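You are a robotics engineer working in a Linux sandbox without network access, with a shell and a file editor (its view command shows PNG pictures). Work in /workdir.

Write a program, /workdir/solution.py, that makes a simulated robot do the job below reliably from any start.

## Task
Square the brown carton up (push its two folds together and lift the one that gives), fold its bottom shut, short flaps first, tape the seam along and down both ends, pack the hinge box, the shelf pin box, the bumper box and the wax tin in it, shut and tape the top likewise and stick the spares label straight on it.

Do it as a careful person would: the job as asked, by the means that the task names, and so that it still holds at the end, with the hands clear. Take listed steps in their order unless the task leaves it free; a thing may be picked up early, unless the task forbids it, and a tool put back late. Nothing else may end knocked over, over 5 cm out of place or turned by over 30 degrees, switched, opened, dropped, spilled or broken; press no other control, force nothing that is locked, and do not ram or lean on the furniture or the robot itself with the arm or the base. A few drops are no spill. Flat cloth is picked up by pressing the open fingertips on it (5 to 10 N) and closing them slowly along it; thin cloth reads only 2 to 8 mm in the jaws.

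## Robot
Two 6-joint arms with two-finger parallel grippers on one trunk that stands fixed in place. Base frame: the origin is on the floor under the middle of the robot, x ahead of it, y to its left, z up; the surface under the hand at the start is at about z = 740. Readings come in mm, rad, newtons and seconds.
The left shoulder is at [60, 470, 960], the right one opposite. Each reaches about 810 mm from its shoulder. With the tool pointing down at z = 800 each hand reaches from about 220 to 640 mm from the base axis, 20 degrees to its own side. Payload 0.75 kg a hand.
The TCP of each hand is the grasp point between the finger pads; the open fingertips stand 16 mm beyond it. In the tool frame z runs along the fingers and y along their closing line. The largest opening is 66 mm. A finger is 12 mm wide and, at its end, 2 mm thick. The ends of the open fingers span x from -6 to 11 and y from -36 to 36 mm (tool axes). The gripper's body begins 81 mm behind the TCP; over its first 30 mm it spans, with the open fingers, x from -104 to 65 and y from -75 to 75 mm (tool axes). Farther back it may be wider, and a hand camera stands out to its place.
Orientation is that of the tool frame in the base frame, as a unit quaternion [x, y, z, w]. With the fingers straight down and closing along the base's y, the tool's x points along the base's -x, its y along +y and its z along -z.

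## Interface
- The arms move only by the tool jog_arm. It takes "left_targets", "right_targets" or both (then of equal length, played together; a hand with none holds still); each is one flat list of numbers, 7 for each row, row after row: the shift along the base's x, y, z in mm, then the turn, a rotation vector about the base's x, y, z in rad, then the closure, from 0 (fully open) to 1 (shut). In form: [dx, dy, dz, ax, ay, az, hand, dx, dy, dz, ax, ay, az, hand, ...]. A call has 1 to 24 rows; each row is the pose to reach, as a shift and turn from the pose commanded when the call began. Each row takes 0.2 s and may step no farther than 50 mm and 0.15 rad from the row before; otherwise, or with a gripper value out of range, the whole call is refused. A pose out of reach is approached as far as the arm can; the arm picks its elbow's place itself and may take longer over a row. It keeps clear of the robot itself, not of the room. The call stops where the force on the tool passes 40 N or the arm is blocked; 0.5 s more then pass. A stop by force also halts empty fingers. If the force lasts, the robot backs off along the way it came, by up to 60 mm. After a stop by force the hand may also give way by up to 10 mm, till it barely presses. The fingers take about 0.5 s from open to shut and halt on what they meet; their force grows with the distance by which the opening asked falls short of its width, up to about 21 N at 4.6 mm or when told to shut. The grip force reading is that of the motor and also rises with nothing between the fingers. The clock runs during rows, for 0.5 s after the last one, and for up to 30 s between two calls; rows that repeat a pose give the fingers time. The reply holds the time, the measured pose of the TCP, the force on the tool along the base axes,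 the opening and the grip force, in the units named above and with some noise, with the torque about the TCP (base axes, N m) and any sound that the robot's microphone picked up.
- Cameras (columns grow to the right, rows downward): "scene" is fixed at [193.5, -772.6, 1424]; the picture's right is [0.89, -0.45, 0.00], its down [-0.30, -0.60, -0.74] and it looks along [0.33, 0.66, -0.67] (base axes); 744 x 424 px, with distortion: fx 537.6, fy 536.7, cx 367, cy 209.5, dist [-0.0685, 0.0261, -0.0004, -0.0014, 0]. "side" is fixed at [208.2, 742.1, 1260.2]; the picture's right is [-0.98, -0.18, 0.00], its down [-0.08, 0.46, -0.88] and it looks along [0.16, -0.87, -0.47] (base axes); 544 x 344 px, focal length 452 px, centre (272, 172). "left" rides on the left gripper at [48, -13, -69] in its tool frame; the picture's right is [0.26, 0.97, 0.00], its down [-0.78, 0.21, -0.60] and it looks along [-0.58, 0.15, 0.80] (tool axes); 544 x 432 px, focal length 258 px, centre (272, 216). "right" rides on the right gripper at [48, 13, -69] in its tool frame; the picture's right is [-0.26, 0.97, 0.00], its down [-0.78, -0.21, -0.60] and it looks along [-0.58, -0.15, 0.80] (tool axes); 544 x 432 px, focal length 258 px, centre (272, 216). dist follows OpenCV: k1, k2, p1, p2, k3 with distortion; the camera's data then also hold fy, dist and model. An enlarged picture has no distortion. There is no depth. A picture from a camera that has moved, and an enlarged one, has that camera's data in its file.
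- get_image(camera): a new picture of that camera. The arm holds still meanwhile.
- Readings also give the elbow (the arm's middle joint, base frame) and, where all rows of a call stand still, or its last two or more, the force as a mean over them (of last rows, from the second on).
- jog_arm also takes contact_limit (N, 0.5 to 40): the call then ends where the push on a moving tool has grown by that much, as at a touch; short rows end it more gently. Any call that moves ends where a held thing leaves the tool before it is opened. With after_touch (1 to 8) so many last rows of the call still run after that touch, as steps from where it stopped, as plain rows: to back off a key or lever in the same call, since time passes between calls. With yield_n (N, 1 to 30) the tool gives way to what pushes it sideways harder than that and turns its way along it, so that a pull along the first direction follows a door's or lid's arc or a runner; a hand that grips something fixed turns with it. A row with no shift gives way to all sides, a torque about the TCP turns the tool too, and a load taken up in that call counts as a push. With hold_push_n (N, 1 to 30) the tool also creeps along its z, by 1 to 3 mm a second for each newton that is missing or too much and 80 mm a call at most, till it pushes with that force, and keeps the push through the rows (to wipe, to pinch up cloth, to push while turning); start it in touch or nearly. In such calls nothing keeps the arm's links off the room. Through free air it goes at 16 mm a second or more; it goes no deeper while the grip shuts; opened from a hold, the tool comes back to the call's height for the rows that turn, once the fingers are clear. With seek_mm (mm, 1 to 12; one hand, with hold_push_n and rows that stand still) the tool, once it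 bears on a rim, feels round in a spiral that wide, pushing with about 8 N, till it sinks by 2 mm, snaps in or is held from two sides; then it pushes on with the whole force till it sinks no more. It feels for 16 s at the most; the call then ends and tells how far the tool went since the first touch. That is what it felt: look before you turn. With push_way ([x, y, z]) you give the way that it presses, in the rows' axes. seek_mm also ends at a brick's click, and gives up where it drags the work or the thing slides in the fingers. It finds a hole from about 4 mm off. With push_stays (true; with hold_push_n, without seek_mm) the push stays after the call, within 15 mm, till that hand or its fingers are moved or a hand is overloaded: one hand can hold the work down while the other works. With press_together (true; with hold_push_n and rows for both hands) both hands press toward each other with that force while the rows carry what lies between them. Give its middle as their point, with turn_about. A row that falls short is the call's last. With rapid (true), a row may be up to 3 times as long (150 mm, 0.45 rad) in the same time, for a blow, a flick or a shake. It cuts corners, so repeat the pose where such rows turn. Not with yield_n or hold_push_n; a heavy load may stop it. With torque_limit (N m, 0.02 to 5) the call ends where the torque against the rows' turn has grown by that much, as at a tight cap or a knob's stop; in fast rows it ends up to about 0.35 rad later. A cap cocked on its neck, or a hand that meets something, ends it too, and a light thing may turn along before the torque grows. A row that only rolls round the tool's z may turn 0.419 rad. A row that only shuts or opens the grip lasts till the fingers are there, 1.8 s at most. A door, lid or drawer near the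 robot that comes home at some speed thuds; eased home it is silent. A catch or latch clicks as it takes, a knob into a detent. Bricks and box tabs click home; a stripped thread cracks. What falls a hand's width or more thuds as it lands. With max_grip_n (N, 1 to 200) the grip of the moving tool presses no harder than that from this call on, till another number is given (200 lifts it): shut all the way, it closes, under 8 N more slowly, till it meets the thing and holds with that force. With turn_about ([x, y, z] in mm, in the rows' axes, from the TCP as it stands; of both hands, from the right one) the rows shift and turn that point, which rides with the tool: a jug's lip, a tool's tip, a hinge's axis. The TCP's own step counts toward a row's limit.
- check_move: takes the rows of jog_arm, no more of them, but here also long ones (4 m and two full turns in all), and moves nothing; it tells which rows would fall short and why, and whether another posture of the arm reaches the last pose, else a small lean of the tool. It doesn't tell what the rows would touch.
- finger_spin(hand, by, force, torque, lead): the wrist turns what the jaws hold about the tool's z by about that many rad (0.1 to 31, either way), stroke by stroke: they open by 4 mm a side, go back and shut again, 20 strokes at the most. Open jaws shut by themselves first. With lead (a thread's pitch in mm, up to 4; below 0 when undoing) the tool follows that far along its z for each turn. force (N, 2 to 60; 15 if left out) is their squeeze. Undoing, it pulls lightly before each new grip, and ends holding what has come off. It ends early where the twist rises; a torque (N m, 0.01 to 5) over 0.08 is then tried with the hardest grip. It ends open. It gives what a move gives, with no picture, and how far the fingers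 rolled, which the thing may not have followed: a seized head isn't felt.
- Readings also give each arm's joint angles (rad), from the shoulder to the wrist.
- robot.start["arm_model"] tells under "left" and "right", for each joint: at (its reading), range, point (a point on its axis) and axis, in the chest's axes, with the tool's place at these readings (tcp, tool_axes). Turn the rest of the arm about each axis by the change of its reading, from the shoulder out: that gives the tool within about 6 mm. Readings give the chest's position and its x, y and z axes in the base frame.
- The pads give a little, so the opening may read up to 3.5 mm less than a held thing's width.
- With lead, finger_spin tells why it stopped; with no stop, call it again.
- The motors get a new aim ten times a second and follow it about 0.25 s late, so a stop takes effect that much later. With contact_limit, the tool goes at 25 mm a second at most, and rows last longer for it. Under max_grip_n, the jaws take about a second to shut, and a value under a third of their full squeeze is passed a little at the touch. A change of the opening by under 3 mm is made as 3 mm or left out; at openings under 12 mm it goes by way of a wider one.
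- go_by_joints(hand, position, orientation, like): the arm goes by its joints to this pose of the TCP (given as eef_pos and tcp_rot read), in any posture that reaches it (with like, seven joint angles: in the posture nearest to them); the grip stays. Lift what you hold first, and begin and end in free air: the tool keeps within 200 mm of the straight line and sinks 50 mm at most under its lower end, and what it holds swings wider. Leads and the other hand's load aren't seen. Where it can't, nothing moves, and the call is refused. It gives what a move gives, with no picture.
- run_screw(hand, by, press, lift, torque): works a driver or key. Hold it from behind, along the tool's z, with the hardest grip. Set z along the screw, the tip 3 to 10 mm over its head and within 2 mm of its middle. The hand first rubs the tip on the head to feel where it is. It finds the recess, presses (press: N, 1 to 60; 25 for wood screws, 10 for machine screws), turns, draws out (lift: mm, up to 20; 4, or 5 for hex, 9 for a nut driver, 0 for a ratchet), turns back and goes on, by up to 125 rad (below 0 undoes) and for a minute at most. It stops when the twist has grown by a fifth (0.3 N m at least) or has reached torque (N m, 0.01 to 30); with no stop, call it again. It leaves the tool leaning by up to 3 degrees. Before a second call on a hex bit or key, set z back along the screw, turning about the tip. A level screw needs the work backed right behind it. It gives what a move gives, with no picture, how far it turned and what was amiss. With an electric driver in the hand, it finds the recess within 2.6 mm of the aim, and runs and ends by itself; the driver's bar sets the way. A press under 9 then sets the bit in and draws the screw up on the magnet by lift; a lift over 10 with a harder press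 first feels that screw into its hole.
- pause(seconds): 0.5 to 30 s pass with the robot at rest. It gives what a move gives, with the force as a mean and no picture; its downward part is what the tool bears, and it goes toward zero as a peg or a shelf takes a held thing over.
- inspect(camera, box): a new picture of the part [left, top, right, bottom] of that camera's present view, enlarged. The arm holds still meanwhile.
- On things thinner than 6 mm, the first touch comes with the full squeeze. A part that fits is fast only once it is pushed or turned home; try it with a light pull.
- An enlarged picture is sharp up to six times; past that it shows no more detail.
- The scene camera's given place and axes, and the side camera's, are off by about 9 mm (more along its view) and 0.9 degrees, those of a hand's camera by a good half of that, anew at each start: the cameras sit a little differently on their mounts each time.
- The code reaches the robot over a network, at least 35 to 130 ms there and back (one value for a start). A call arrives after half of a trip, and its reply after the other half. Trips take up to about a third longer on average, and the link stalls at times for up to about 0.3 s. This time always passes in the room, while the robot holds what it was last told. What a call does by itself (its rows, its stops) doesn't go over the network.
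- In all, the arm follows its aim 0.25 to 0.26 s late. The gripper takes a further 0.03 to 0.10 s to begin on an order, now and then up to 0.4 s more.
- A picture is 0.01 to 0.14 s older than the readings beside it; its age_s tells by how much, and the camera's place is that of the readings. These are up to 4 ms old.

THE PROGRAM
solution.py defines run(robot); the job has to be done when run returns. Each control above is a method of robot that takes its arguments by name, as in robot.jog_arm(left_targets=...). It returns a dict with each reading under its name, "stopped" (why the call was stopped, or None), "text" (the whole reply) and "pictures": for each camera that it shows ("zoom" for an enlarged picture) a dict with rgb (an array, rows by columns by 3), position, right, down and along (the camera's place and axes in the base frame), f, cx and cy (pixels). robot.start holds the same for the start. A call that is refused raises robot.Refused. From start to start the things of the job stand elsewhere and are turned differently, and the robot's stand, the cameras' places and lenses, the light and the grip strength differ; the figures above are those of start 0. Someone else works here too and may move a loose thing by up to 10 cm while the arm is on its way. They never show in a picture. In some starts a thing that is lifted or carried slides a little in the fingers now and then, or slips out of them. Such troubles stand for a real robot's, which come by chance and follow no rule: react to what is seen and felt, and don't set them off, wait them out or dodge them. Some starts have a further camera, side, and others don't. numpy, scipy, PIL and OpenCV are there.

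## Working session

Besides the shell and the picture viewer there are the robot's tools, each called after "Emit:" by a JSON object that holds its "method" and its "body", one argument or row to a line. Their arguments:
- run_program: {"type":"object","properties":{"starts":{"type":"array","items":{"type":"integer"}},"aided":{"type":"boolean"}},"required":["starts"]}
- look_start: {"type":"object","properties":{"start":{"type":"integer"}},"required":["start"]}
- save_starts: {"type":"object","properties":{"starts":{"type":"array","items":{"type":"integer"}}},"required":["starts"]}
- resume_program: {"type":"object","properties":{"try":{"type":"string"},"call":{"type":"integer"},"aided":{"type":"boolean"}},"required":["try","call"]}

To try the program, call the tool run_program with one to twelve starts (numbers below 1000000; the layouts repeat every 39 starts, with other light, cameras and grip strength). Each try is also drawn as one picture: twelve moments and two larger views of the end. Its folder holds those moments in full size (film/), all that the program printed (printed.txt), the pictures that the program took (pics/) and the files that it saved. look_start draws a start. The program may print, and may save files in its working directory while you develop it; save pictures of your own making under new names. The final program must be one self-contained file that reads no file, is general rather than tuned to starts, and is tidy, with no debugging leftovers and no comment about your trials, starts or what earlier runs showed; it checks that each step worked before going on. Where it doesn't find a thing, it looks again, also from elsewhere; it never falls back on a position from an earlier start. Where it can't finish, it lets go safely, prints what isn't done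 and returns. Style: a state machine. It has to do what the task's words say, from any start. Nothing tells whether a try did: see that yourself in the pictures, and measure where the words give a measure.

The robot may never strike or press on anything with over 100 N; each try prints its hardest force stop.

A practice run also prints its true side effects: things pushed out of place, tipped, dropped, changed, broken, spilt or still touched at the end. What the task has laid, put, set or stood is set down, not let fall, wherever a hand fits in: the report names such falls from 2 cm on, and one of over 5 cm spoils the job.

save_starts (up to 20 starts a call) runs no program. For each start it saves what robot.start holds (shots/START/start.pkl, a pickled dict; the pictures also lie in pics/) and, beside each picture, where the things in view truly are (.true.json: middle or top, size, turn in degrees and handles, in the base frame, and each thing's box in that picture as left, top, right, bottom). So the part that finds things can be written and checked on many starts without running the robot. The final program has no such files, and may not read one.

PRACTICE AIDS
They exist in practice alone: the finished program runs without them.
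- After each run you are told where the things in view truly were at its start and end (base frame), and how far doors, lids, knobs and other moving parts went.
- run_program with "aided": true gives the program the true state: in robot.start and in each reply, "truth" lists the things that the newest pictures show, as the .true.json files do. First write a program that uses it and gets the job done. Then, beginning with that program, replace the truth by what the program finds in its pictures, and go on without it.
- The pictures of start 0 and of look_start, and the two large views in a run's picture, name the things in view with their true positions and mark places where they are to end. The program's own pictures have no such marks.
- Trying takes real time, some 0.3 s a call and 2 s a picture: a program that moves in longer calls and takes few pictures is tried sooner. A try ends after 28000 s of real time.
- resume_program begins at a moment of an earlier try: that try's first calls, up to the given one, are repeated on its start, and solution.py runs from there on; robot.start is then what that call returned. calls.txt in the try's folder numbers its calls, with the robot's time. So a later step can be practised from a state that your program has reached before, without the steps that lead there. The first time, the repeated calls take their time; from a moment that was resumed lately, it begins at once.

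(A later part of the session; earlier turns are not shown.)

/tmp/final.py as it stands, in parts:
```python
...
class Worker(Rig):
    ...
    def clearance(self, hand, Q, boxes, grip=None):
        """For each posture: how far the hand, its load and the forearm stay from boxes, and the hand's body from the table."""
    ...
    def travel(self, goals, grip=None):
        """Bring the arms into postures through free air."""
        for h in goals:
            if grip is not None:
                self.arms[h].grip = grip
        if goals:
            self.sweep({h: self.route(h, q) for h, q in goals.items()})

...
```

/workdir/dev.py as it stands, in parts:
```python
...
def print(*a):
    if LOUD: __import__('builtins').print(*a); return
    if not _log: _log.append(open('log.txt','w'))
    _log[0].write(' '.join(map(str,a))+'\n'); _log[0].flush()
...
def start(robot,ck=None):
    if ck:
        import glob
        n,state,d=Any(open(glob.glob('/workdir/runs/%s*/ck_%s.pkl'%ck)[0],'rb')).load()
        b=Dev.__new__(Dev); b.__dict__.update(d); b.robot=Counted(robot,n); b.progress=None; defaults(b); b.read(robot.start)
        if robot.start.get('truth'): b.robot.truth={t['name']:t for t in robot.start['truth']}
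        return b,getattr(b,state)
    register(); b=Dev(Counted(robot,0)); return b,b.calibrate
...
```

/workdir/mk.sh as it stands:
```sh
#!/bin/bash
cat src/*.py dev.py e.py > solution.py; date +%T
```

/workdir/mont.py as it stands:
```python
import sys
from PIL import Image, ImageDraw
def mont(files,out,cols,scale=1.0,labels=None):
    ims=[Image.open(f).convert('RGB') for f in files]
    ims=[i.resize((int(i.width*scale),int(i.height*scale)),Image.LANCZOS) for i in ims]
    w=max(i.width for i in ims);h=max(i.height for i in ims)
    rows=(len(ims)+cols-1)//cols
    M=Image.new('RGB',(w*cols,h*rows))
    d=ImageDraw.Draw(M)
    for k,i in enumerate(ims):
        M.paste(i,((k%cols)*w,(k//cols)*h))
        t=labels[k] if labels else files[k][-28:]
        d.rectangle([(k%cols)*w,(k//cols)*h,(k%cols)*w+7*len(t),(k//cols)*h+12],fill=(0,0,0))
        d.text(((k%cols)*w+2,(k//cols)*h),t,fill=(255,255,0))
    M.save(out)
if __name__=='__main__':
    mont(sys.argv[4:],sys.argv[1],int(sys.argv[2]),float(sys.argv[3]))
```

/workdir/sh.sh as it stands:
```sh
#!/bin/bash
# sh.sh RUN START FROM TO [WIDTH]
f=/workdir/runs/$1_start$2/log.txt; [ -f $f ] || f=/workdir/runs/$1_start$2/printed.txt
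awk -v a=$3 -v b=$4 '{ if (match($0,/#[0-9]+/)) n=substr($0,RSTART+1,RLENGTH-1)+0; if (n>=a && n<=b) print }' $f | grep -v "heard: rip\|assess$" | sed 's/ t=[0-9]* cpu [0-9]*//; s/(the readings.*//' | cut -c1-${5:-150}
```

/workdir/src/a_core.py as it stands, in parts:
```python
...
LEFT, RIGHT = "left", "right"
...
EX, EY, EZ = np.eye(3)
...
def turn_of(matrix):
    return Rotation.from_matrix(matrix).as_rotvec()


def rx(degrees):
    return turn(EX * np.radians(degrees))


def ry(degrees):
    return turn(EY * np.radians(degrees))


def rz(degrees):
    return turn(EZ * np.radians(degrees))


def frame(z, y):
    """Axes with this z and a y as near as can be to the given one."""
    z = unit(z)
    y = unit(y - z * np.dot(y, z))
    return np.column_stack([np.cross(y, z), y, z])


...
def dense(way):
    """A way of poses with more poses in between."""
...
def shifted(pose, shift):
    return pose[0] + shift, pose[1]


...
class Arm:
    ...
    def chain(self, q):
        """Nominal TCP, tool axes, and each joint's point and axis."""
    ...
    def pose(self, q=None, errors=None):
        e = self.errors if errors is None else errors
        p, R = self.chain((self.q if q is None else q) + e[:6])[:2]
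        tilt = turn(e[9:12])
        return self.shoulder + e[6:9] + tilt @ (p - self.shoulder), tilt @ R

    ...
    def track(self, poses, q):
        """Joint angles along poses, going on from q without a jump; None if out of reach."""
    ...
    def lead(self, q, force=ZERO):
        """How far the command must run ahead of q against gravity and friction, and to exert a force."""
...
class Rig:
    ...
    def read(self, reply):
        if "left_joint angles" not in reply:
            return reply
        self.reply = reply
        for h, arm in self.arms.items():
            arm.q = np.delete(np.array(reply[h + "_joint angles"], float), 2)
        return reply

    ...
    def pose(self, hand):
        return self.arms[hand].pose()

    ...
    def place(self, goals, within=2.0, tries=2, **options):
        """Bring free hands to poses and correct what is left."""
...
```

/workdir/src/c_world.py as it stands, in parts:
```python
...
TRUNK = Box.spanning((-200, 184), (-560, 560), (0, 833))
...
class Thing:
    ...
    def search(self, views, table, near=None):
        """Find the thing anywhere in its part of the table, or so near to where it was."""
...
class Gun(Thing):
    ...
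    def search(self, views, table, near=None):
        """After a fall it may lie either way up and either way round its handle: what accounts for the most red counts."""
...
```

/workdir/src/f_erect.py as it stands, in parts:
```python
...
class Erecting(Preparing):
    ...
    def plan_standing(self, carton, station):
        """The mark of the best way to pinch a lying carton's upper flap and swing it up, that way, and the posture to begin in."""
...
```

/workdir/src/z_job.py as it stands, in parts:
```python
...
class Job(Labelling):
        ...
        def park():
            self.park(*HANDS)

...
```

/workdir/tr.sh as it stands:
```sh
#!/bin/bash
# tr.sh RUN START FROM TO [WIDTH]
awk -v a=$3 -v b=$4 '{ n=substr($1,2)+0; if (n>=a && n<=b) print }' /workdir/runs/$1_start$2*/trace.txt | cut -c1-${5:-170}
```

Emit:
{"method": "resume_program", "body": {
  "try": "124_start202",
  "call": 93,
  "aided": true
}}

```text
start 202: the program ran to its end; ended at 202 s after 5 calls; force stops 1, the hardest at 40 N; side effects: spares right is still touched; spares left is still touched; picture: runs/126_start202/film.png
truly, at the start (base frame, mm): brown carton middle [388.0, -103.0, 742.0], turned -81.0 degrees; hinge box middle [338.0, 127.0, 760.0], turned 0.0 degrees; brown carton inside top [344.0, -110.0, 828.0], turned -81.0 degrees; shelf pin box middle [449.0, 182.0, 755.0], turned 165.0 degrees; bumper box middle [433.0, 92.0, 752.0], turned 99.0 degrees; wax tin middle [532.0, 309.0, 757.0], turned -143.0 degrees; spares label middle [638.0, 155.0, 815.0], turned -91.0 degrees; brown carton left bottom flap middle [294.0, -82.0, 749.0], turned to 0.0 degrees (shut 90.0, open 0.0); brown carton left wall middle [383.0, -69.0, 749.0],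 turned to 2.0 degrees (shut 90.0, open 0.0); brown carton front bottom flap middle [296.0, -117.0, 742.0], turned to 0.0 degrees (shut 90.0, open 0.0); brown carton left top flap middle [472.0, -55.0, 749.0], turned to 0.0 degrees (shut 90.0, open 0.0); brown carton front top flap middle [481.0, -90.0, 742.0], turned to 0.0 degrees (shut 90.0, open 0.0); brown carton back bottom flap middle [321.0, -285.0, 752.0], turned to 0.0 degrees (shut 90.0, open 0.0); brown carton back wall middle [414.0, -271.0, 752.0], turned to 178.0 degrees (shut 90.0, open 0.0); brown carton right bottom flap middle [330.0, -319.0, 745.0], turned to -0.0 degrees (shut 90.0, open 0.0); brown carton right wall middle [419.0, -306.0, 745.0], turned to 2.0 degrees (shut 90.0, open 0.0)
truly, at the end (base frame, mm): brown carton middle [380.0, -107.0, 742.0], turned -79.0 degrees; hinge box middle [338.0, 127.0, 760.0], turned 0.0 degrees; shelf pin box middle [449.0, 182.0, 755.0], turned 165.0 degrees; bumper box middle [358.0, 212.0, 752.0], turned 90.0 degrees; wax tin middle [532.0, 309.0, 757.0], turned -143.0 degrees; spares label middle [638.0, 155.0, 815.0], turned -91.0 degrees; brown carton left wall middle [358.0, 2.0, 828.0], turned to 82.0 degrees (shut 90.0, open 0.0); brown carton right wall middle [406.0, -238.0, 829.0], turned to 82.0 degrees (shut 90.0, open 0.0); brown carton back wall middle [384.0, -129.0, 914.0], turned to 98.0 degrees (shut 90.0, open 0.0); brown carton left bottom flap middle [270.0, -16.0, 828.0], turned to 0.0 degrees (shut 90.0, open 0.0); brown carton left top flap middle [447.0, 19.0, 828.0], turned to 0.0 degrees (shut 90.0, open 0.0); brown carton right bottom flap middle [317.0, -255.0, 829.0], turned to -0.0 degrees (shut 90.0, open 0.0); brown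 carton back bottom flap middle [292.0, -147.0, 914.0], turned to 0.0 degrees (shut 90.0, open 0.0); brown carton right top flap middle [494.0, -220.0, 829.0], turned to -0.0 degrees (shut 90.0, open 0.0); brown carton back top flap middle [476.0, -111.0, 914.0], turned to 0.0 degrees (shut 90.0, open 0.0); brown carton front bottom flap middle [288.0, -125.0, 742.0], turned to 0.1 degrees (shut 90.0, open 0.0)
truly, parts that move: brown carton left bottom flap turns from 90 (shut) to 0 (open) degrees: 0 at the start, 0 to 0 on the way, 0 at the end; brown carton left wall turns from 90 (shut) to 0 (open) degrees: 2 at the start, 2 to 82.2 on the way, 82 at the end; brown carton front bottom flap turns from 90 (shut) to 0 (open) degrees: 0 at the start, 0 to 0.1 on the way, 0.1 at the end; brown carton left top flap turns from 90 (shut) to 0 (open) degrees: 0 at the start, 0 to 0 on the way, 0 at the end; brown carton front top flap turns from 90 (shut) to 0 (open) degrees: 0 at the start, 0 to 0 on the way, 0 at the end; brown carton back bottom flap turns from 90 (shut) to 0 (open) degrees: 0 at the start, 0 to 0 on the way, 0 at the end; brown carton back wall turns from 90 (shut) to 0 (open) degrees: 178 at the start, 97.8 to 178 on the way, 98 at the end; brown carton right bottom flap turns from 90 (shut) to 0 (open) degrees: -0 at the start, -0 to -0 on the way, -0 at the end
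clock: 201.0
left_eef_pos: [341.1, 24.8, 760.5]
left_tcp_rot: [0.699, -0.661, 0.213, 0.17]
left_wrist_force: [-3.6, 4.1, 1.4]
left_wrist_torque: [-0.04, -0.01, 0.1]
left_opening: 0.0
left_grasp_force: 0.0
left_joint angles: [0.908, 0.681, 0.0, 1.74, 0.871, 0.351, 1.761]
left_elbow: [204.9, 285.1, 1155.9]
right_eef_pos: [392.8, -224.1, 919.4]
right_tcp_rot: [-0.095, 0.985, 0.146, -0.011]
right_wrist_force: [2.6, 0.1, 0.1]
right_wrist_torque: [0.0, -0.05, -0.02]
right_opening: 65.9
right_grasp_force: 0.0
right_joint angles: [0.503, 0.211, 0.0, 1.808, 0.321, 1.047, 0.157]
right_elbow: [165.9, -412.0, 1241.0]
left joints allow a turn about the tool's z of: [4.712, -1.222]
right joints allow a turn about the tool's z of: [2.793, -3.142]
chest position: [0.0, 0.1, 959.9]
chest axes: [[1.0, 0.0, 0.0], [0.0, 1.0, 0.0], [0.0, 0.0, 1.0]]
stops so far: 1, the hardest at 40 N
stopped in row 13 (left
hinge box [338.0, 127.0, 760.0] 0.0 None 0
shelf pin box [449.0, 182.0, 755.0] 165.0 None 0
bumper box [358.0, 212.0, 752.0] 90.0 None 0
wax tin [532.0, 309.0, 757.0] -143.0 None 0
brown carton left wall [358.0, 2.0, 828.0] None 82.2 None
```

```bash
cd /workdir && ls runs/126_start202/pics/*.png | tail; python3 mont.py v/a.png 3 0.8 $(ls runs/126_start202/pics/*.png | tail -5); ./tr.sh 125 202 87 106 200
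```

```text
runs/126_start202/pics/117_scene.png
runs/126_start202/pics/118_side.png
runs/126_start202/pics/119_left.png
runs/126_start202/pics/120_right.png
runs/126_start202/pics/121_zoom.png
#88 square l[352,34,818] e[-1,-5,12] F[1,-1,3] o0 r[424,-367,848] e[2,-3,-2] F[-4,-1,0] o66 c[400, -186, 765] y9.3 lw=14 bumpe[532,152,752] y30 t0
#89 square l[352,37,809] e[-1,-2,3] F[1,-1,2] o0 r[424,-367,848] e[2,-3,-2] F[-6,-1,1] o66 c[400, -186, 765] y9.3 lw=14 bumpe[532,152,752] y30 t0
#90 square l[354,37,764] e[1,-1,3] F[-1,1,3] o0 r[422,-363,802] e[0,2,2] F[1,-1,2] o66 c[400, -186, 765] y9.3 lw=14 bumpe[532,152,752] y30 t0
#91 square l[352,39,760] e[-1,1,-2] F[1,-1,3] o0 r[421,-364,799] e[-1,1,-1] F[-1,-1,2] o66 c[400, -186, 765] y9.3 lw=14 bumpe[532,152,752] y30 t0
#92 square l[351,40,760] e[-2,2,-2] F[-4,4,0] o0 c[400, -186, 765] y9.3 lw=14 bumpe[532,152,752] y30 t0
#93 square l[353,39,755] e[0,0,0] F[-5,6,11] o0 c[400, -186, 765] y9.3 lw=14 bumpe[532,152,752] y30 t0
#94 square l[356,31,756] e[2,-1,-19] F[-3,11,7] o0 r[407,-278,900] e[15,-99,-21] F[1,-5,-1] o66 c[394, -146, 818] y9.0 lw=60 bumpe[532,152,752] y30 t0
#95 square l[357,35,770] e[3,2,-4] F[3,4,-4] o0 r[390,-182,919] e[-2,-2,-2] F[-7,-12,13] o66 c[385, -98, 828] y8.5 lw=100 bumpe[532,152,752] y30 t0
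#96 square l[341,121,863] e[1,-1,-1] F[4,-4,-4] o0 c[382, -90, 826] y9.0 lw=105 bumpe[532,152,752] y30 t0
#97 square l[341,121,864] e[0,0,1] F[4,-4,-3] o0 c[382, -90, 826] y9.0 lw=105 bumpe[532,152,752] y30 t0
#98 square l[342,123,991] e[1,2,-3] F[1,1,-4] o0 c[382, -90, 826] y9.0 lw=105 bumpe[532,152,752] y30 t0
#99 square r[371,-94,874] e[-8,5,-1] F[-4,-8,8] o66 c[377, -40, 804] y9.0 lw=135 bumpe[532,152,752] y30 t0
#100 square r[371,-93,874] F[-3,-6,8] o66 c[378, -39, 804] y8.8 lw=135 bumpe[532,152,752] y30 t0
#101 square r[404,-246,921] e[1,1,1] F[6,3,1] o66 c[386, -96, 829] y8.7 lw=92 bumpe[532,152,752] y30 t0
#102 square r[404,-264,987] e[-2,0,0] F[-1,0,-4] o66 c[386, -96, 829] y8.7 lw=92 bumpe[532,152,752] y30 t0
#103 assess l[340,94,1086] e[0,-2,-1] F[-5,6,-4] o66 r[344,-321,1088] e[3,0,2] F[5,2,3] o66 c[386, -96, 829] y8.7 lw=92 bumpe[532,152,752] y30 t0
#104 assess l[341,95,1089] e[0,-1,2] F[-5,4,-4] o66 r[344,-321,1088] e[3,0,2] F[4,2,2] o66 c[386, -96, 829] y8.7 lw=92 bumpe[532,152,752] y30 t0
```

View /workdir/v/a.png

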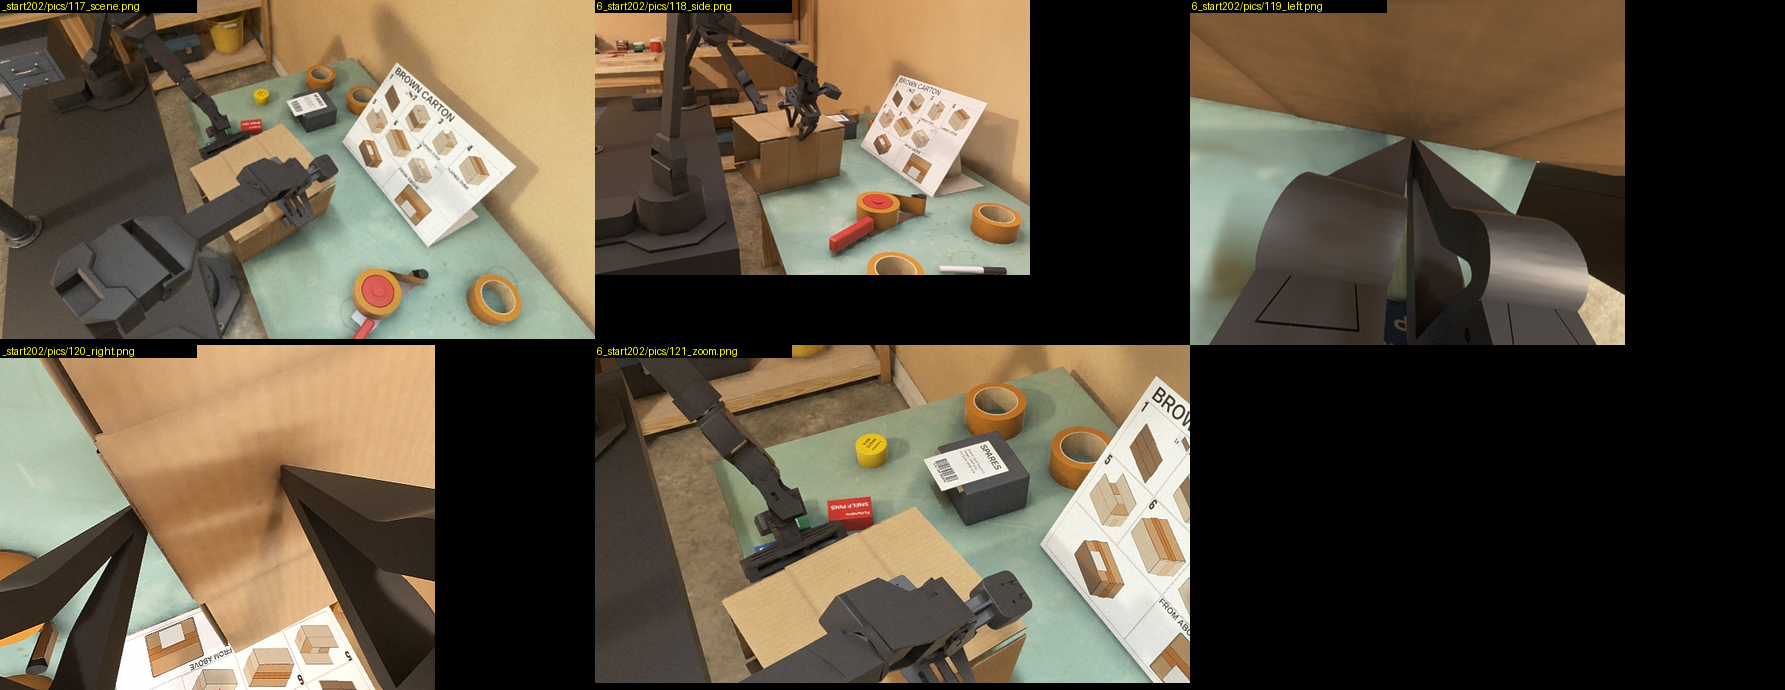

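```bash
cd /workdir && cat > slips.py <<'E'
import glob,re,sys
for f in sorted(glob.glob('runs/1[0-9][0-9]_start*/log.txt')):
    if int(f[5:8])<int(sys.argv[1]): continue
    L=open(f).read().split('\n')
    try: T={int(l.split()[0][1:]):l for l in open(f.replace('log','trace'))}
    except: continue
    for i,l in enumerate(L):
        if 'STOP' in l and 'held thing' in l:
            n=int(re.search(r'#(\d+)',l).group(1))
            st=[x for x in L[:i] if x.startswith('==')][-1].split()
            after=[T[k] for k in range(n,n+25) if k in T]
            def obj(s): 
                m=re.search(r'(~?\w+ ?\w*\[[-\d,]+\] y-?\d+ t\d+)\s*$',s); return m.group(1) if m else ''
            before=T.get(n-1,''); 
            conf=[x.strip() for x in L[i:] if 'confirm' in x][:1]
            print(f[5:-8],st[-1],'+%d'%(n-int(st[1][1:])),re.search(r'row \d+',l).group(0),'|',obj(before)[-34:],'->',obj(T.get(n,''))[-34:],'|',conf[0].split('confirm')[1][:32] if conf else '')
E
python3 slips.py 100; grep -n "" runs/124_start205/calls.txt | sed -n '215,250p' | cut -d: -f2 | tr '\n' ';'
```

```text
116_start40 clear +12 row 5 | wax t[407,32,757] y-56 t0 -> wax t[405,30,757] y-61 t0 |  True wax [410, 29, 0] err [ 4.9
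116_start40 lay_tape +5 row 8 |  -> ~red t[351,-497,1028] y91 t91 |  True tape [345, -432, 79] err [
116_start42 return_gun +4 row 4 |  -> ~red t[508,-619,943] y2 t48 |  True tape [372, -672, 318] err 
116_start42 relay +12 row 6 | 90 hinge[368,215,760] y0 t0 -> 90 hinge[366,215,760] y0 t0 |  True hinge [367, 214, 180] err 
116_start69 relay +14 row 6 | wax t[533,138,757] y113 t0 -> wax t[529,127,757] y116 t0 |  True wax [538, 128, 0] err [8.6
117_start108 relay +12 row 11 | wax t[532,139,757] y113 t0 -> wax t[401,96,769] y120 t41 |  True wax [409, 95, 0] err [ 7.6
117_start108 relay +13 row 5 | wax t[404,96,769] y117 t40 -> wax t[399,97,769] y116 t39 |  True wax [407, 96, 0] err [ 8.4
117_start108 fetch_gun +14 row 11 | red t[507,-625,769] y24 t0 -> red t[532,-681,769] y34 t0 |  True tape [538, -680, 35] err [
117_start108 fetch_gun +9 row 10 | red t[531,-679,769] y33 t0 -> red t[547,-681,769] y41 t0 | 
117_start46 pack +12 row 5 | 90 hinge[312,50,760] y0 t0 -> 90 hinge[310,46,760] y1 t0 |  True hinge [310, 46, 2] err [0.
117_start55 clear +11 row 9 | 2 shelf[287,36,755] y76 t0 -> 2 shelf[337,79,755] y81 t0 |  True shelf [343, 82, 81] err [5
117_start55 clear +11 row 5 | 2 shelf[338,79,755] y81 t0 -> 2 shelf[337,78,755] y80 t0 |  True shelf [342, 81, 80] err [4
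119_start65 lay_tape +26 row 9 | red t[379,-258,1107] y93 t90 -> ~red t[379,-258,1107] y93 t90 |  False tape [362, -573, 161] err
119_start71 fetch_gun +14 row 5 | red t[438,-519,769] y-20 t0 -> red t[442,-521,769] y-22 t0 |  True tape [439, -521, 338] err 
123_start97 relay +12 row 5 | 91 hinge[549,247,760] y-122 t0 -> 91 hinge[546,244,760] y-123 t0 |  True hinge [550, 242, 57] err [
125_start205 return_gun +5 row 14 |  -> red t[495,-612,769] y8 t0 |  True tape [491, -615, 8] err [-
125_start210 pack +14 row 5 | 94 hinge[294,51,760] y0 t0 -> 94 hinge[292,50,760] y1 t0 |  True hinge [289, 50, 2] err [-3
215 413.6 s jog_arm;216 415.6 s jog_arm;217 417.2 s jog_arm;218 418.8 s jog_arm;219 420.4 s jog_arm;220 422.3 s jog_arm;221 423.9 s jog_arm;222 425.9 s jog_arm;223 428.4 s jog_arm;224 430.5 s jog_arm;225 431.5 s jog_arm;226 433.1 s pause;227 434.1 s jog_arm;228 435.6 s jog_arm;229 436.6 s jog_arm;230 437.8 s jog_arm;231 442.4 s jog_arm;232 445.8 s jog_arm;233 447.3 s jog_arm;234 447.4 s get_image;235 451.1 s jog_arm;236 451.2 s get_image;237 453.1 s jog_arm;238 454.9 s jog_arm;239 457.6 s jog_arm;240 461.6 s jog_arm;241 461.6 s get_image;242 461.7 s get_image;243 466.2 s jog_arm;244 467.6 s jog_arm;245 472.2 s jog_arm;246 473.6 s jog_arm;247 474.8 s jog_arm;248 475.9 s jog_arm;249 476.9 s jog_arm;250 478.1 s jog_arm;
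```

```bash
cd /workdir && ls runs/124_start205/pics/*.png | tail -38 | xargs -n1 basename | tr '\n' ' '; python3 mont.py v/a.png 3 0.8 runs/124_start205/pics/{261,263,356,369,371,373}_right.png 2>&1 | tail -1; ls runs/125_start205/ck* | xargs -n1 basename | tr '\n' ' '; ./sh.sh 125 205 150 300 150
```

```text
109_left.png 124_left.png 127_left.png 128_right.png 147_left.png 148_right.png 167_left.png 168_right.png 182_left.png 183_right.png 194_left.png 195_right.png 210_right.png 213_right.png 216_right.png 224_right.png 229_right.png 271_right.png 273_right.png 278_left.png 279_right.png 293_right.png 295_right.png 298_right.png 303_right.png 306_right.png 318_right.png 321_right.png 327_left.png 328_right.png 341_right.png 344_right.png 353_right.png 355_left.png 356_right.png 369_right.png 371_right.png 373_right.png FileNotFoundError: [Errno 2] No such file or directory: 'runs/124_start205/pics/261_right.png'
ck_111.pkl ck_114.pkl ck_128.pkl ck_131.pkl ck_145.pkl ck_148.pkl ck_159.pkl ck_163.pkl ck_170.pkl ck_173.pkl ck_184.pkl ck_186.pkl ck_200.pkl ck_228.pkl ck_233.pkl ck_242.pkl ck_244.pkl ck_258.pkl ck_266.pkl ck_270.pkl ck_276.pkl ck_279.pkl ck_284.pkl ck_287.pkl ck_290.pkl ck_292.pkl ck_305.pkl ck_328.pkl ck_339.pkl ck_343.pkl ck_357.pkl ck_362.pkl ck_373.pkl ck_376.pkl ck_382.pkl ck_385.pkl ck_403.pkl ck_425.pkl ck_428.pkl ck_451.pkl ck_454.pkl ck_47.pkl ck_474.pkl ck_498.pkl ck_501.pkl ck_519.pkl ck_52.pkl ck_540.pkl ck_543.pkl ck_55.pkl ck_550.pkl ck_553.pkl ck_565.pkl ck_567.pkl ck_581.pkl ck_610.pkl ck_621.pkl ck_625.pkl ck_630.pkl ck_633.pkl ck_638.pkl ck_641.pkl ck_650.pkl ck_655.pkl ck_658.pkl ck_660.pkl ck_673.pkl ck_697.pkl ck_708.pkl ck_712.pkl ck_725.pkl ck_744.pkl ck_75.pkl ck_92.pkl   #163 seen [ 350. -146.    0.] sh 90 [0. 0.] [0. 0.] 0 | true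 c[350, -144, 876] y0.2 lw=90
== #163 fold_short
  #173 seen [ 353.5 -145.5    0. ] sh 90 [90. 90.] [2. 2.] 0 | true c[352, -144, 876] y0.0 lBf=93 lw=90 rBf=93
== #173 fold_long
== #184 check_seam
   taped ..............#...
  #186 seen [ 352.5 -152.5    0. ] sh 95 [90. 90.] [90. 90.] 0 | true c[352, -151, 876] y0.5 bBf=90 fBf=90 lBf=93 lw=92 rBf=93
== #186 fetch_gun
  #189 confirm True tape [494, -593, -6] err [-3.5 -1.6] -0
  #192 confirm True tape [494, -593, -6] err [-3.8 -1.9] -0
== #200 lay_tape
  #201 hold [-57.8 -17.3  21.2  49. ] centre err [-2.6 -2.1 -1.3] tilt 34/33 yaw -7/-7
  #205 hold [-58.8 -17.8  21.2  49. ] centre err [ 0.6 -1.3  0.1] tilt 89/89 yaw 92/93
  #216 hold [-57.8 -17.6  20.2  49. ] centre err [ 0.6 -2.3  0.3] tilt 90/89 yaw 92/93
  #227 heard: snap
== #228 return_gun
  #229 hold [-58.2 -17.6  20.   49. ] centre err [ 0.2 -1.6  0.9] tilt 91/90 yaw 87/89
  #232 hold [-57.8 -16.8  21.2  49. ] centre err [-2.6 -2.  -1.5] tilt 34/33 yaw -6/-6
  #233 STOP stopped in row 14 (right hand): the held thing left the tool; the commanded pose is now the measured one
return_gun: stopped in row 14 (right hand): the held thing left the tool; the commanded pose is now the measured one
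== #233 recover
== #242 seek
== #244 fetch_gun
  #246 confirm True tape [491, -615, 8] err [-4.2 -2.6] -0
  #250 confirm True tape [491, -614, 8] err [-4.2 -1.9] -0
== #258 return_gun
  #259 hold [-59.  -17.3  17.   49. ] centre err [-2.6 -2.7 -0.2] tilt 50/48 yaw 8/8
  #261 hold [-59.2 -17.2  17.5  49. ] centre err [-3.  -2.7 -0.5] tilt 33/32 yaw -6/-6
  #266 confirm True tape [495, -597, -4] err [-3.6 -1.6] -0
   taped ##########........
  #270 seen [ 351.  -150.7   -0.5] sh 91 [90. 90.] [90. 90.] 0 | true c[350, -150, 876] y-0.2 bBf=90 fBf=90 lBf=93 lw=92 rBf=93
== #270 spin
   taped ...#######........
  #279 seen [ 341.  -149.   -89.5] sh 92 [90. 90.] [90. 90.] 0 | true c[346, -148, 876] y-88.4 bBf=90 fBf=90 lBf=93 lw=92 rBf=93
== #279 spin
   taped ........#######...
  #287 seen [ 348. -150.   -1.] sh 93 [90. 90.] [90. 90.] 0 | true c[348, -148, 876] y-0.2 bBf=90 fBf=90 lBf=93 lw=92 rBf=93
== #287 hold_seam
== #290 check_seam
   taped ........#######...
  #292 seen [ 348.  -150.    -0.5] sh 94 [90. 90.] [90. 90.] 0 | true c[348, -148, 876] y-0.2 bBf=90 fBf=90 lBf=93 rBf=93
== #292 fetch_gun
  #295 confirm True tape [495, -597, -4] err [-3.6 -1.9] -0
  #297 confirm True tape [495, -597, -4] err [-3.6 -1.6] -0
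```

```bash
cd /workdir && python3 mont.py v/a.png 3 0.85 runs/124_start205/pics/{271,273,293,298,303,318}_right.png
```

```text
(no output)
```

View /workdir/v/a.png

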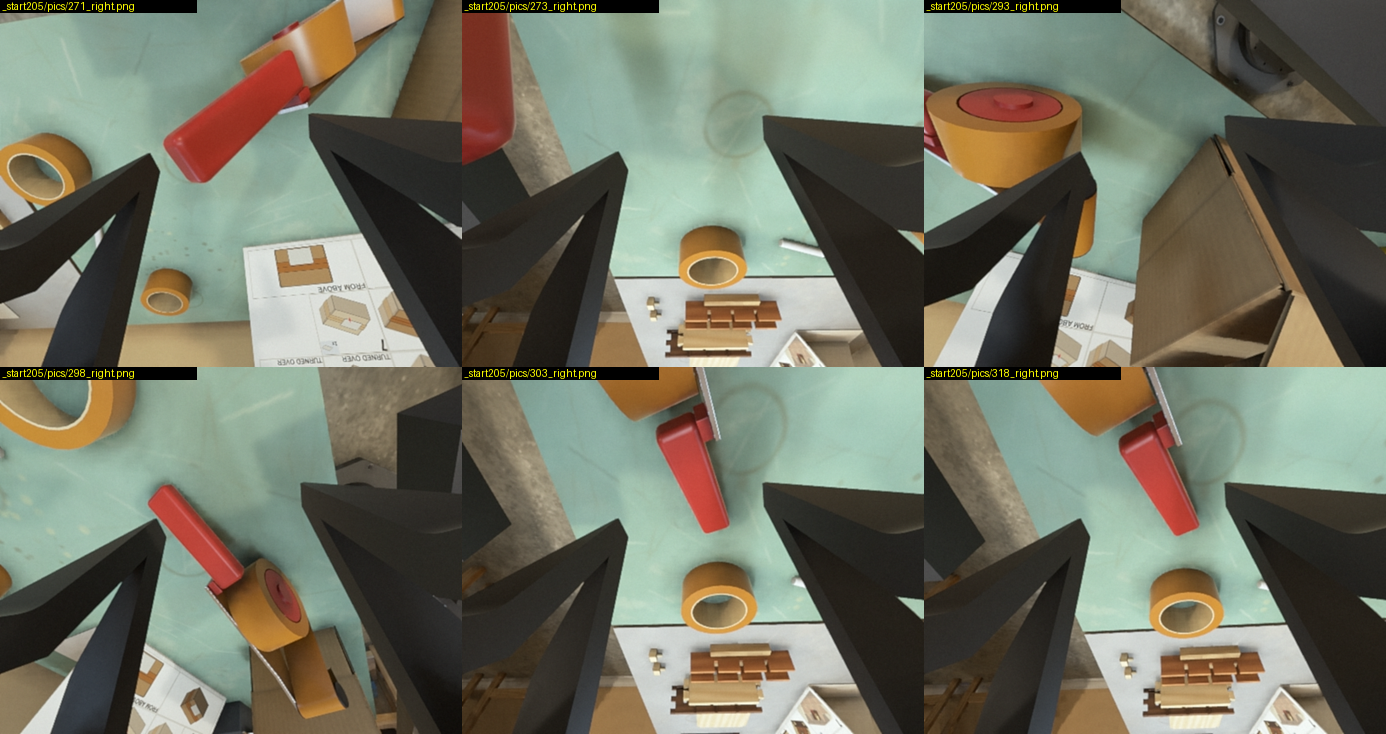

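```bash
cd /workdir && ls runs/124_start210/pics/*.png | xargs -n1 basename | sed 's/.png//; s/_left/l/; s/_right/r/' | tr '\n' ' ' | cut -c300-; python3 - <<'E'
from PIL import Image
import numpy as np
im=np.array(Image.open('/workdir/runs/124_start221/pics/507_left.png').convert('RGB')).astype(int)
for y in range(95,175,8): print(y,[tuple(im[y,x]) for x in range(235,305,12)])
print(im[250,300],im[60,150])
E
```

```text
283r 291r 295r 304r 316r 318r 323r 329l 330r 347l 348r 365l 366r 374l 375r 378l 382l 395l 399r 403r 419r 421l 422r 426l 429l 441l 444r 448r 463r 465l 466r 469l 472l 484l 487r 491r 506r 508l 509r 512l 515l 526l 530r 533r 548r 550l 551r 562l 563r 577r 580r 584r 594r 598r 606r 620r 623r 628r 633l 634r 641l 642r 649l 650r 660l 661r 666r 670r 674r 682r 686r 695r 705r 707r 712r 717l 718r 721l 735r 758r 
95 [(np.int64(119), np.int64(126), np.int64(105)), (np.int64(121), np.int64(127), np.int64(104)), (np.int64(218), np.int64(183), np.int64(95)), (np.int64(252), np.int64(216), np.int64(128)), (np.int64(142), np.int64(129), np.int64(81)), (np.int64(129), np.int64(134), np.int64(107))]
103 [(np.int64(112), np.int64(120), np.int64(101)), (np.int64(254), np.int64(219), np.int64(117)), (np.int64(255), np.int64(255), np.int64(249)), (np.int64(255), np.int64(255), np.int64(255)), (np.int64(255), np.int64(243), np.int64(203)), (np.int64(141), np.int64(131), np.int64(85))]
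111 [(np.int64(114), np.int64(111), np.int64(86)), (np.int64(255), np.int64(242), np.int64(207)), (np.int64(255), np.int64(254), np.int64(253)), (np.int64(255), np.int64(255), np.int64(254)), (np.int64(254), np.int64(247), np.int64(222)), (np.int64(251), np.int64(221), np.int64(136))]
119 [(np.int64(249), np.int64(212), np.int64(98)), (np.int64(255), np.int64(242), np.int64(201)), (np.int64(254), np.int64(254), np.int64(253)), (np.int64(255), np.int64(251), np.int64(243)), (np.int64(255), np.int64(245), np.int64(212)), (np.int64(255), np.int64(237), np.int64(177))]
127 [(np.int64(249), np.int64(215), np.int64(103)), (np.int64(253), np.int64(229), np.int64(182)), (np.int64(255), np.int64(254), np.int64(234)), (np.int64(254), np.int64(246), np.int64(221)), (np.int64(226), np.int64(207), np.int64(173)), (np.int64(255), np.int64(233), np.int64(163))]
135 [(np.int64(248), np.int64(214), np.int64(99)), (np.int64(255), np.int64(231), np.int64(159)), (np.int64(255), np.int64(241), np.int64(194)), (np.int64(255), np.int64(238), np.int64(199)), (np.int64(196), np.int64(173), np.int64(136)), (np.int64(254), np.int64(232), np.int64(151))]
143 [(np.int64(250), np.int64(213), np.int64(89)), (np.int64(255), np.int64(230), np.int64(142)), (np.int64(244), np.int64(220), np.int64(160)), (np.int64(181), np.int64(156), np.int64(111)), (np.int64(255), np.int64(236), np.int64(157)), (np.int64(255), np.int64(230), np.int64(138))]
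151 [(np.int64(143), np.int64(118), np.int64(60)), (np.int64(255), np.int64(227), np.int64(129)), (np.int64(238), np.int64(212), np.int64(133)), (np.int64(254), np.int64(230), np.int64(145)), (np.int64(253), np.int64(228), np.int64(136)), (np.int64(255), np.int64(230), np.int64(126))]
159 [(np.int64(118), np.int64(123), np.int64(102)), (np.int64(249), np.int64(218), np.int64(98)), (np.int64(255), np.int64(230), np.int64(126)), (np.int64(255), np.int64(228), np.int64(124)), (np.int64(255), np.int64(228), np.int64(121)), (np.int64(245), np.int64(217), np.int64(121))]
167 [(np.int64(147), np.int64(153), np.int64(126)), (np.int64(132), np.int64(132), np.int64(102)), (np.int64(251), np.int64(219), np.int64(93)), (np.int64(252), np.int64(221), np.int64(103)), (np.int64(253), np.int64(220), np.int64(107)), (np.int64(160), np.int64(166), np.int64(138))]
[143 142 110] [156 162 130]
```

```bash
cd /workdir && python3 mont.py v/a.png 4 0.65 runs/124_start210/pics/{448_right,463_right,466_right,506_right,548_right,551_right,562_left,563_right}.png
```

```text
(no output)
```

View /workdir/v/a.png

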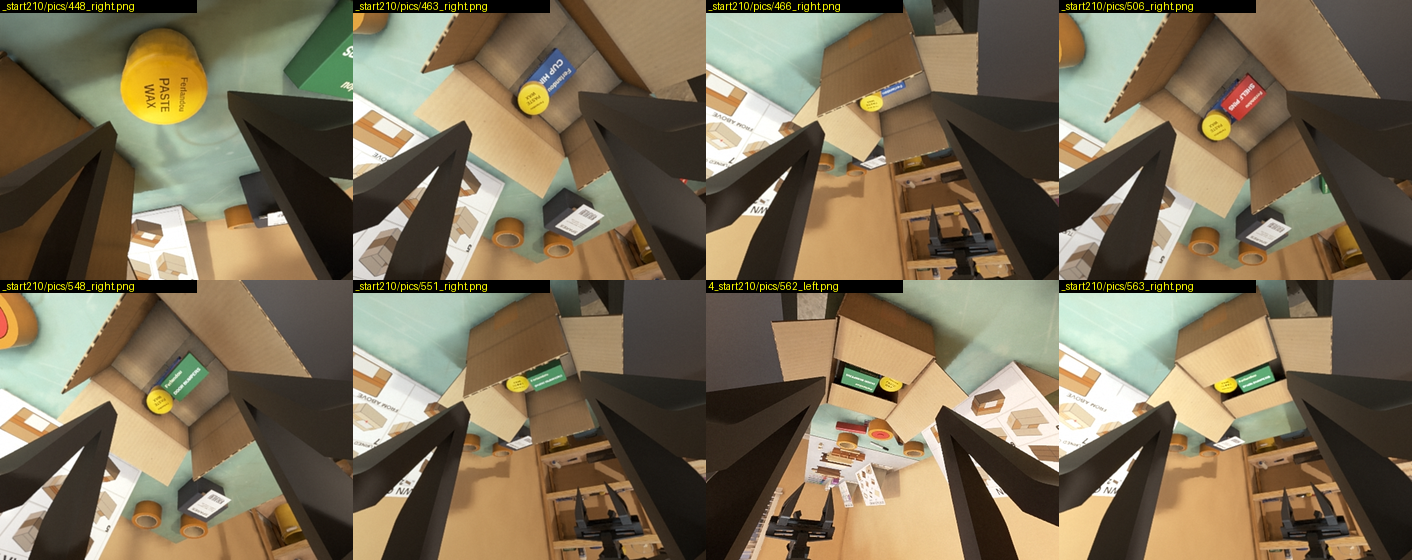

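```bash
cd /workdir && cat > e.py <<'E'
def run(robot):
    b,s=start(robot,('125_start209',119))
    import builtins; P=builtins.print
    mark,way,posture=b.plan_standing(b.carton,b.station)
    arm=b.arms[RIGHT]
    P(mark,way[0][0],way[0][1].round(2),posture)
    b.park(LEFT); b.travel({RIGHT:posture},0.3); P(b.reply['text'][-500:])
    b.place({RIGHT:shifted(way[0],60*EZ)})
    def ok(p,R):
        Q=arm.track(dense([arm.pose(),(p,R)]),arm.q)
        if Q is None: return None
        p0,R0=arm.chain(arm.command)[:2]; p1,R1=arm.chain(Q[-1]+arm.lead(Q[-1]))[:2]
        t=robot.check_move(right_targets=[*map(float,p1-p0),*map(float,turn_of(R1@R0.T)),0.3])['text']
        return t,Q[-1]
    P(ok(*way[0])[0]); P(ok(*way[1])[0]); P(ok(*shifted(way[0],30*EZ))[0])
    import re
    for skew in (10,25,40,55):
      for flip in (1,-1):
        for dx in (0,30):
            R=rz(14)@ry(-90)@frame(rx(skew)@-EZ,flip*EX)
            p=way[0][0]+dx*EX
            out=[]
            for dz in (0,10,20,-10):
                r=ok(p+dz*EZ,R)
                if r is None: out.append('x'); continue
                out.append('%d:%s/%.0f'%(dz,'short' if 'short' in r[0] else 'ok',b.clearance(RIGHT,[r[1]],[TRUNK],0.3)[0]))
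            P(skew,flip,dx,out)
E
./mk.sh
```

```text
21:59:28
```

Emit:
{"method": "resume_program", "body": {
  "try": "125_start209",
  "call": 119
}}

```text
start 209: the program ran to its end; ended at 267 s after 71 calls; force stops 0; side effects: none; picture: runs/127_start209/film.png
truly, at the start (base frame, mm): brown carton middle [397.0, -249.0, 742.0], turned -76.0 degrees; hinge box middle [302.0, 23.0, 760.0], turned -82.0 degrees; brown carton inside top [354.0, -260.0, 828.0], turned -76.0 degrees; shelf pin box middle [412.0, -44.0, 755.0], turned 69.0 degrees; bumper box middle [301.0, 164.0, 752.0], turned -135.0 degrees; wax tin middle [399.0, 144.0, 757.0], turned -25.0 degrees; spares label middle [513.0, 92.0, 815.0], turned -59.0 degrees; brown carton back wall middle [437.0, -414.0, 752.0], turned to 178.0 degrees (shut 90.0, open 0.0); brown carton back top flap middle [528.0, -392.0, 752.0], turned to 0.0 degrees (shut 90.0, open 0.0); brown carton right wall middle [446.0, -449.0, 745.0], turned to 2.0 degrees (shut 90.0, open 0.0); brown carton right top flap middle [533.0, -427.0, 745.0], turned to -0.0 degrees (shut 90.0, open 0.0); brown carton back bottom flap middle [346.0, -437.0, 752.0], turned to 0.0 degrees (shut 90.0, open 0.0); brown carton front top flap middle [488.0, -227.0, 742.0], turned to 0.0 degrees (shut 90.0, open 0.0); label feeder middle [535.0, 105.0, 777.0], turned -59.0 degrees; brown carton left wall middle [389.0, -215.0, 749.0], turned to 2.0 degrees (shut 90.0, open 0.0); brown carton left top flap middle [476.0, -194.0, 749.0], turned to 0.0 degrees (shut 90.0, open 0.0)
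truly, at the end (base frame, mm): brown carton middle [391.0, -241.0, 742.0], turned -76.0 degrees; hinge box middle [387.0, 232.0, 760.0], turned 180.0 degrees; brown carton inside top [347.0, -252.0, 828.0], turned -76.0 degrees; shelf pin box middle [503.0, 217.0, 755.0], turned 60.0 degrees; bumper box middle [301.0, 164.0, 752.0], turned -135.0 degrees; wax tin middle [399.0, 144.0, 757.0], turned -25.0 degrees; spares label middle [513.0, 92.0, 815.0], turned -59.0 degrees; brown carton back bottom flap middle [300.0, -266.0, 915.0], turned to 0.0 degrees (shut 90.0, open 0.0); brown carton back wall middle [391.0, -243.0, 915.0], turned to 90.8 degrees (shut 90.0, open 0.0); brown carton left bottom flap middle [274.0, -146.0, 829.0], turned to 0.0 degrees (shut 90.0, open 0.0); brown carton right bottom flap middle [334.0, -382.0, 828.0], turned to -0.0 degrees (shut 90.0, open 0.0); brown carton front bottom flap middle [300.0, -264.0, 742.0], turned to 0.2 degrees (shut 90.0, open 0.0); brown carton left wall middle [361.0, -124.0, 829.0], turned to 89.2 degrees (shut 90.0, open 0.0); brown carton right wall middle [421.0, -360.0, 829.0], turned to 89.2 degrees (shut 90.0, open 0.0); brown carton back top flap middle [482.0, -220.0, 915.0], turned to 0.0 degrees (shut 90.0, open 0.0); brown carton left top flap middle [448.0, -102.0, 829.0], turned to 0.0 degrees (shut 90.0, open 0.0)
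truly, parts that move: brown carton back wall turns from 90 (shut) to 0 (open) degrees: 178 at the start, 45 to 178 on the way, 90.8 at the end; brown carton back top flap turns from 90 (shut) to 0 (open) degrees: 0 at the start, 0 to 0 on the way, 0 at the end; brown carton right wall turns from 90 (shut) to 0 (open) degrees: 2 at the start, 2 to 135 on the way, 89.2 at the end; brown carton right top flap turns from 90 (shut) to 0 (open) degrees: -0 at the start, -0 to -0 on the way, -0 at the end; brown carton back bottom flap turns from 90 (shut) to 0 (open) degrees: 0 at the start, 0 to 0 on the way, 0 at the end; brown carton front top flap turns from 90 (shut) to 0 (open) degrees: 0 at the start, 0 to 0.1 on the way, 0.1 at the end; brown carton left wall turns from 90 (shut) to 0 (open) degrees: 2 at the start, 2 to 135 on the way, 89.2 at the end; brown carton left top flap turns from 90 (shut) to 0 (open) degrees: 0 at the start, 0 to 0 on the way, 0 at the end
0.2917162049028559 [ 225.8 -282.3  915.5] [[ 0.4 -0.   0.9]
 [-0.9 -0.   0.4]
 [-0.  -1.  -0. ]] [ 1.7  0.5  2.9 -1.8  1.6  1.9]
, 4.3]
right_wrist_torque: [-0.14, 0.12, 0.01]
right_opening: 46.0
right_grasp_force: 0.0
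right_joint angles: [1.733, 0.337, 0.0, 2.948, -1.833, 1.62, 1.749]
right_elbow: [35.0, -317.0, 1224.0]
right hand out of reach, approached as far as the arm can: row 12 (row 12: the arm would meet the robot's body; short by 17.0 mm and 0.0 rad)
right joints allow a turn about the tool's z of: [1.222, -0.698]
chest position: [-0.0, -0.0, 960.1]
chest axes: [[1.0, 0.0, 0.0], [0.0, 1.0, 0.0], [0.0, 0.0, 1.0]]
right hand would fall short: row 1 (row 1: the arm would meet the robot's body; short by 18.0 mm and 0.0 rad; no clear posture reaches the last pose from here; it does with the tool turned by [0.0, 0.017, -0.262] rad about the base axes)
every row is in reach
every row is in reach
10 1 0 ['0:short/8', '10:short/17', '20:short/27', '-10:short/-2']
10 1 30 ['0:short/8', '10:short/18', '20:short/28', '-10:short/-2']
10 -1 0 ['0:short/8', '10:short/17', '20:ok/27', '-10:short/-3']
10 -1 30 ['0:short/8', '10:ok/18', '20:ok/28', '-10:short/-2']
25 1 0 ['0:short/8', '10:short/18', '20:short/28', '-10:short/-2']
25 1 30 ['0:short/7', '10:short/18', '20:short/28', '-10:short/-2']
25 -1 0 ['0:short/8', '10:short/18', '20:short/27', '-10:short/-2']
25 -1 30 ['0:short/7', '10:short/18', '20:short/28', '-10:short/-2']
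40 1 0 ['0:short/8', '10:short/17', '20:short/28', '-10:short/-2']
40 1 30 ['0:short/8', '10:short/18', '20:short/28', '-10:short/-2']
40 -1 0 ['0:short/8', '10:short/17', '20:short/28', '-10:short/-2']
40 -1 30 ['0:short/8', '10:short/18', '20:short/28', '-10:short/-2']
55 1 0 ['0:short/8', '10:short/17', '20:short/27', '-10:short/-2']
55 1 30 ['0:short/9', '10:short/18', '20:short/28', '-10:short/4']
55 -1 0 ['0:short/8', '10:short/17', '20:short/27', '-10:short/-2']
55 -1 30 ['0:short/9', '10:short/18', '20:short/28', '-10:short/4']
```

```bash
cd /workdir && diff -r src bak/src_124 && echo same; ls -t runs | head -3; cat dry.py | head -70
```

```text
same
127_start209
126_start202
125_start200
# dry.py SOURCE [first] [stop]: run the states with ideal kinematics and no pictures. SOURCE: cal set number or run/ck
import sys,glob,pickle,time
__name__='solution'
import types; M=sys.modules['solution']=types.ModuleType('solution')
exec('\n'.join(open(f).read() for f in sorted(glob.glob('/workdir/src/*.py'))+['/workdir/dev.py']),M.__dict__); globals().update({k:v for k,v in M.__dict__.items() if not k.startswith('__')})
class Fake:
    n=0; clock=0; truth={}; fresh=set()
class Dry(Job):
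    quiet=False; width=None; laid=np.zeros(18,bool)
    def follow(s,tracks,forces=None,free=True,rest=1,**o):
        for h,Q in tracks.items():
            a=s.arms[h]; m=min((np.array(Q)-a.LIMITS[0]).min(),(a.LIMITS[1]-np.array(Q)).min())
            if m<0.03 and not s.quiet: print('     margin',h,round(m,2),Q[-1])
            a.q=np.array(Q[-1]); a.goal=a.command=a.q
        s.robot.clock+=.2*len(Q)+.7; s.robot.n+=1
    def play(s,*a,**k): s.robot.clock+=1
    def wait(s,t): s.robot.clock+=t
    def view(s,h): s.robot.clock+=3; return None
    def opening(s,h): return 66*(1-s.arms[h].grip)
    def short_angle(s,h): return 170
    def check_gun(s):
        s.arms[RIGHT].grip=2/3; Gun.refit_hold=lambda *a:True; super().check_gun()
    def grip(s,c,**k): super().grip({h:2/3 if s.now=='fetch_gun' and v==1 else v for h,v in c.items()},**k)
    def has(s,h,g): return True
    def has_gun(s): return True
    def confirm(s,t,v,*a): return True
    def heard(s,x): return 1
    def see_carton(s,*a):
        s.former=None; return super().see_carton(*a)
    def lay_tape(s):
        r=super().lay_tape(); s.laid[:10]=True; return r
    def spin(s):
        r=super().spin(); s.laid=s.laid[::-1] if s.carton.place[2]==0 else s.laid; return r
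    def fold_long(s):
        s.laid=np.zeros(18,bool); Carton.taped=lambda c,v,e=1:s.laid.copy(); return super().fold_long()
    def plan_standing(s,*a):
        r=super().plan_standing(*a)
        if s.now=='stand' and (r[0]<.5 or not s.quiet): print('     stand %.2f'%r[0],s.carton.place.round(),s.station)
        return r
    def plan_packing(s,g,e,p,*w):
        r=super().plan_packing(g,e,p,*w)
        if s.now=='pack' and r[0]>.05 and (r[0]<.5 or not s.quiet or max(x[0] for x in e)<.5): print('     pack %s %.2f'%(g.name,r[0]),np.round([x[0] for x in e][:5],2).tolist(),'pitch %.0f'%np.degrees(np.arccos(-r[1][1][2,2])))
        return r
    def choose(s,options,way_of,boxes=(),grip=None,least=-.1):
        import inspect; who=inspect.stack()[1].function
        o,q=super().choose(options,way_of,boxes,grip,least); m=[round(float(s.rate(h,w,boxes,grip)[0]),2) for h,w in way_of(o).items()]
        if min(m)<.5 or not s.quiet and who!='look': print('     %s %s %s'%(who,str(o)[:50].replace('\n',''),m))
        return o,q
    def plan_squaring(s,*a):
        r=super().plan_squaring(*a)
        if s.now!='lay_out' and r[1]: print('     square %.2f'%r[0],r[1][2:])
        return r
    def transfer(s,h,g,places):
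        p=g.place; r=super().transfer(h,g,places)
        if not s.quiet or not r: print('     transfer',h,g.name,p.round(),'->',g.place.round() if r else 'NO',len(places))
        return r
def surveyed(s):
    f=f'/workdir/v/sv{s}.pkl'
    if not glob.glob(f):
        D,T,S=pickle.load(open(f'/workdir/runs/080_start{s}/cal.pkl','rb'))
        Fake.start=S; b=Dry(Fake())
        for h,q,c in D: b.arms[h].q=q; b.views.append(View(b.arms[h],c,66))
        b.points=calibrate(b.views)
        for h,arm in b.arms.items(): arm.table_tone=table_tone([v for v in b.views if v.arm is arm]); arm.q=arm.goal=arm.command=b.PARK
        b.survey(); b.robot.truth={t['name']:t for t in T}
        print(' | '.join(compare(b,t) for t in b.things if t is not b.carton),b.table.front)
        pickle.dump((0,'lay_out',{k:v for k,v in b.__dict__.items() if k!='robot'}),open(f,'wb'))
    return f
def load(src):
    f=surveyed(src) if src.isdigit() else src if src.endswith('.pkl') else glob.glob('/workdir/runs/%s*/ck_%s.pkl'%tuple(src.split('/')))[0]
```

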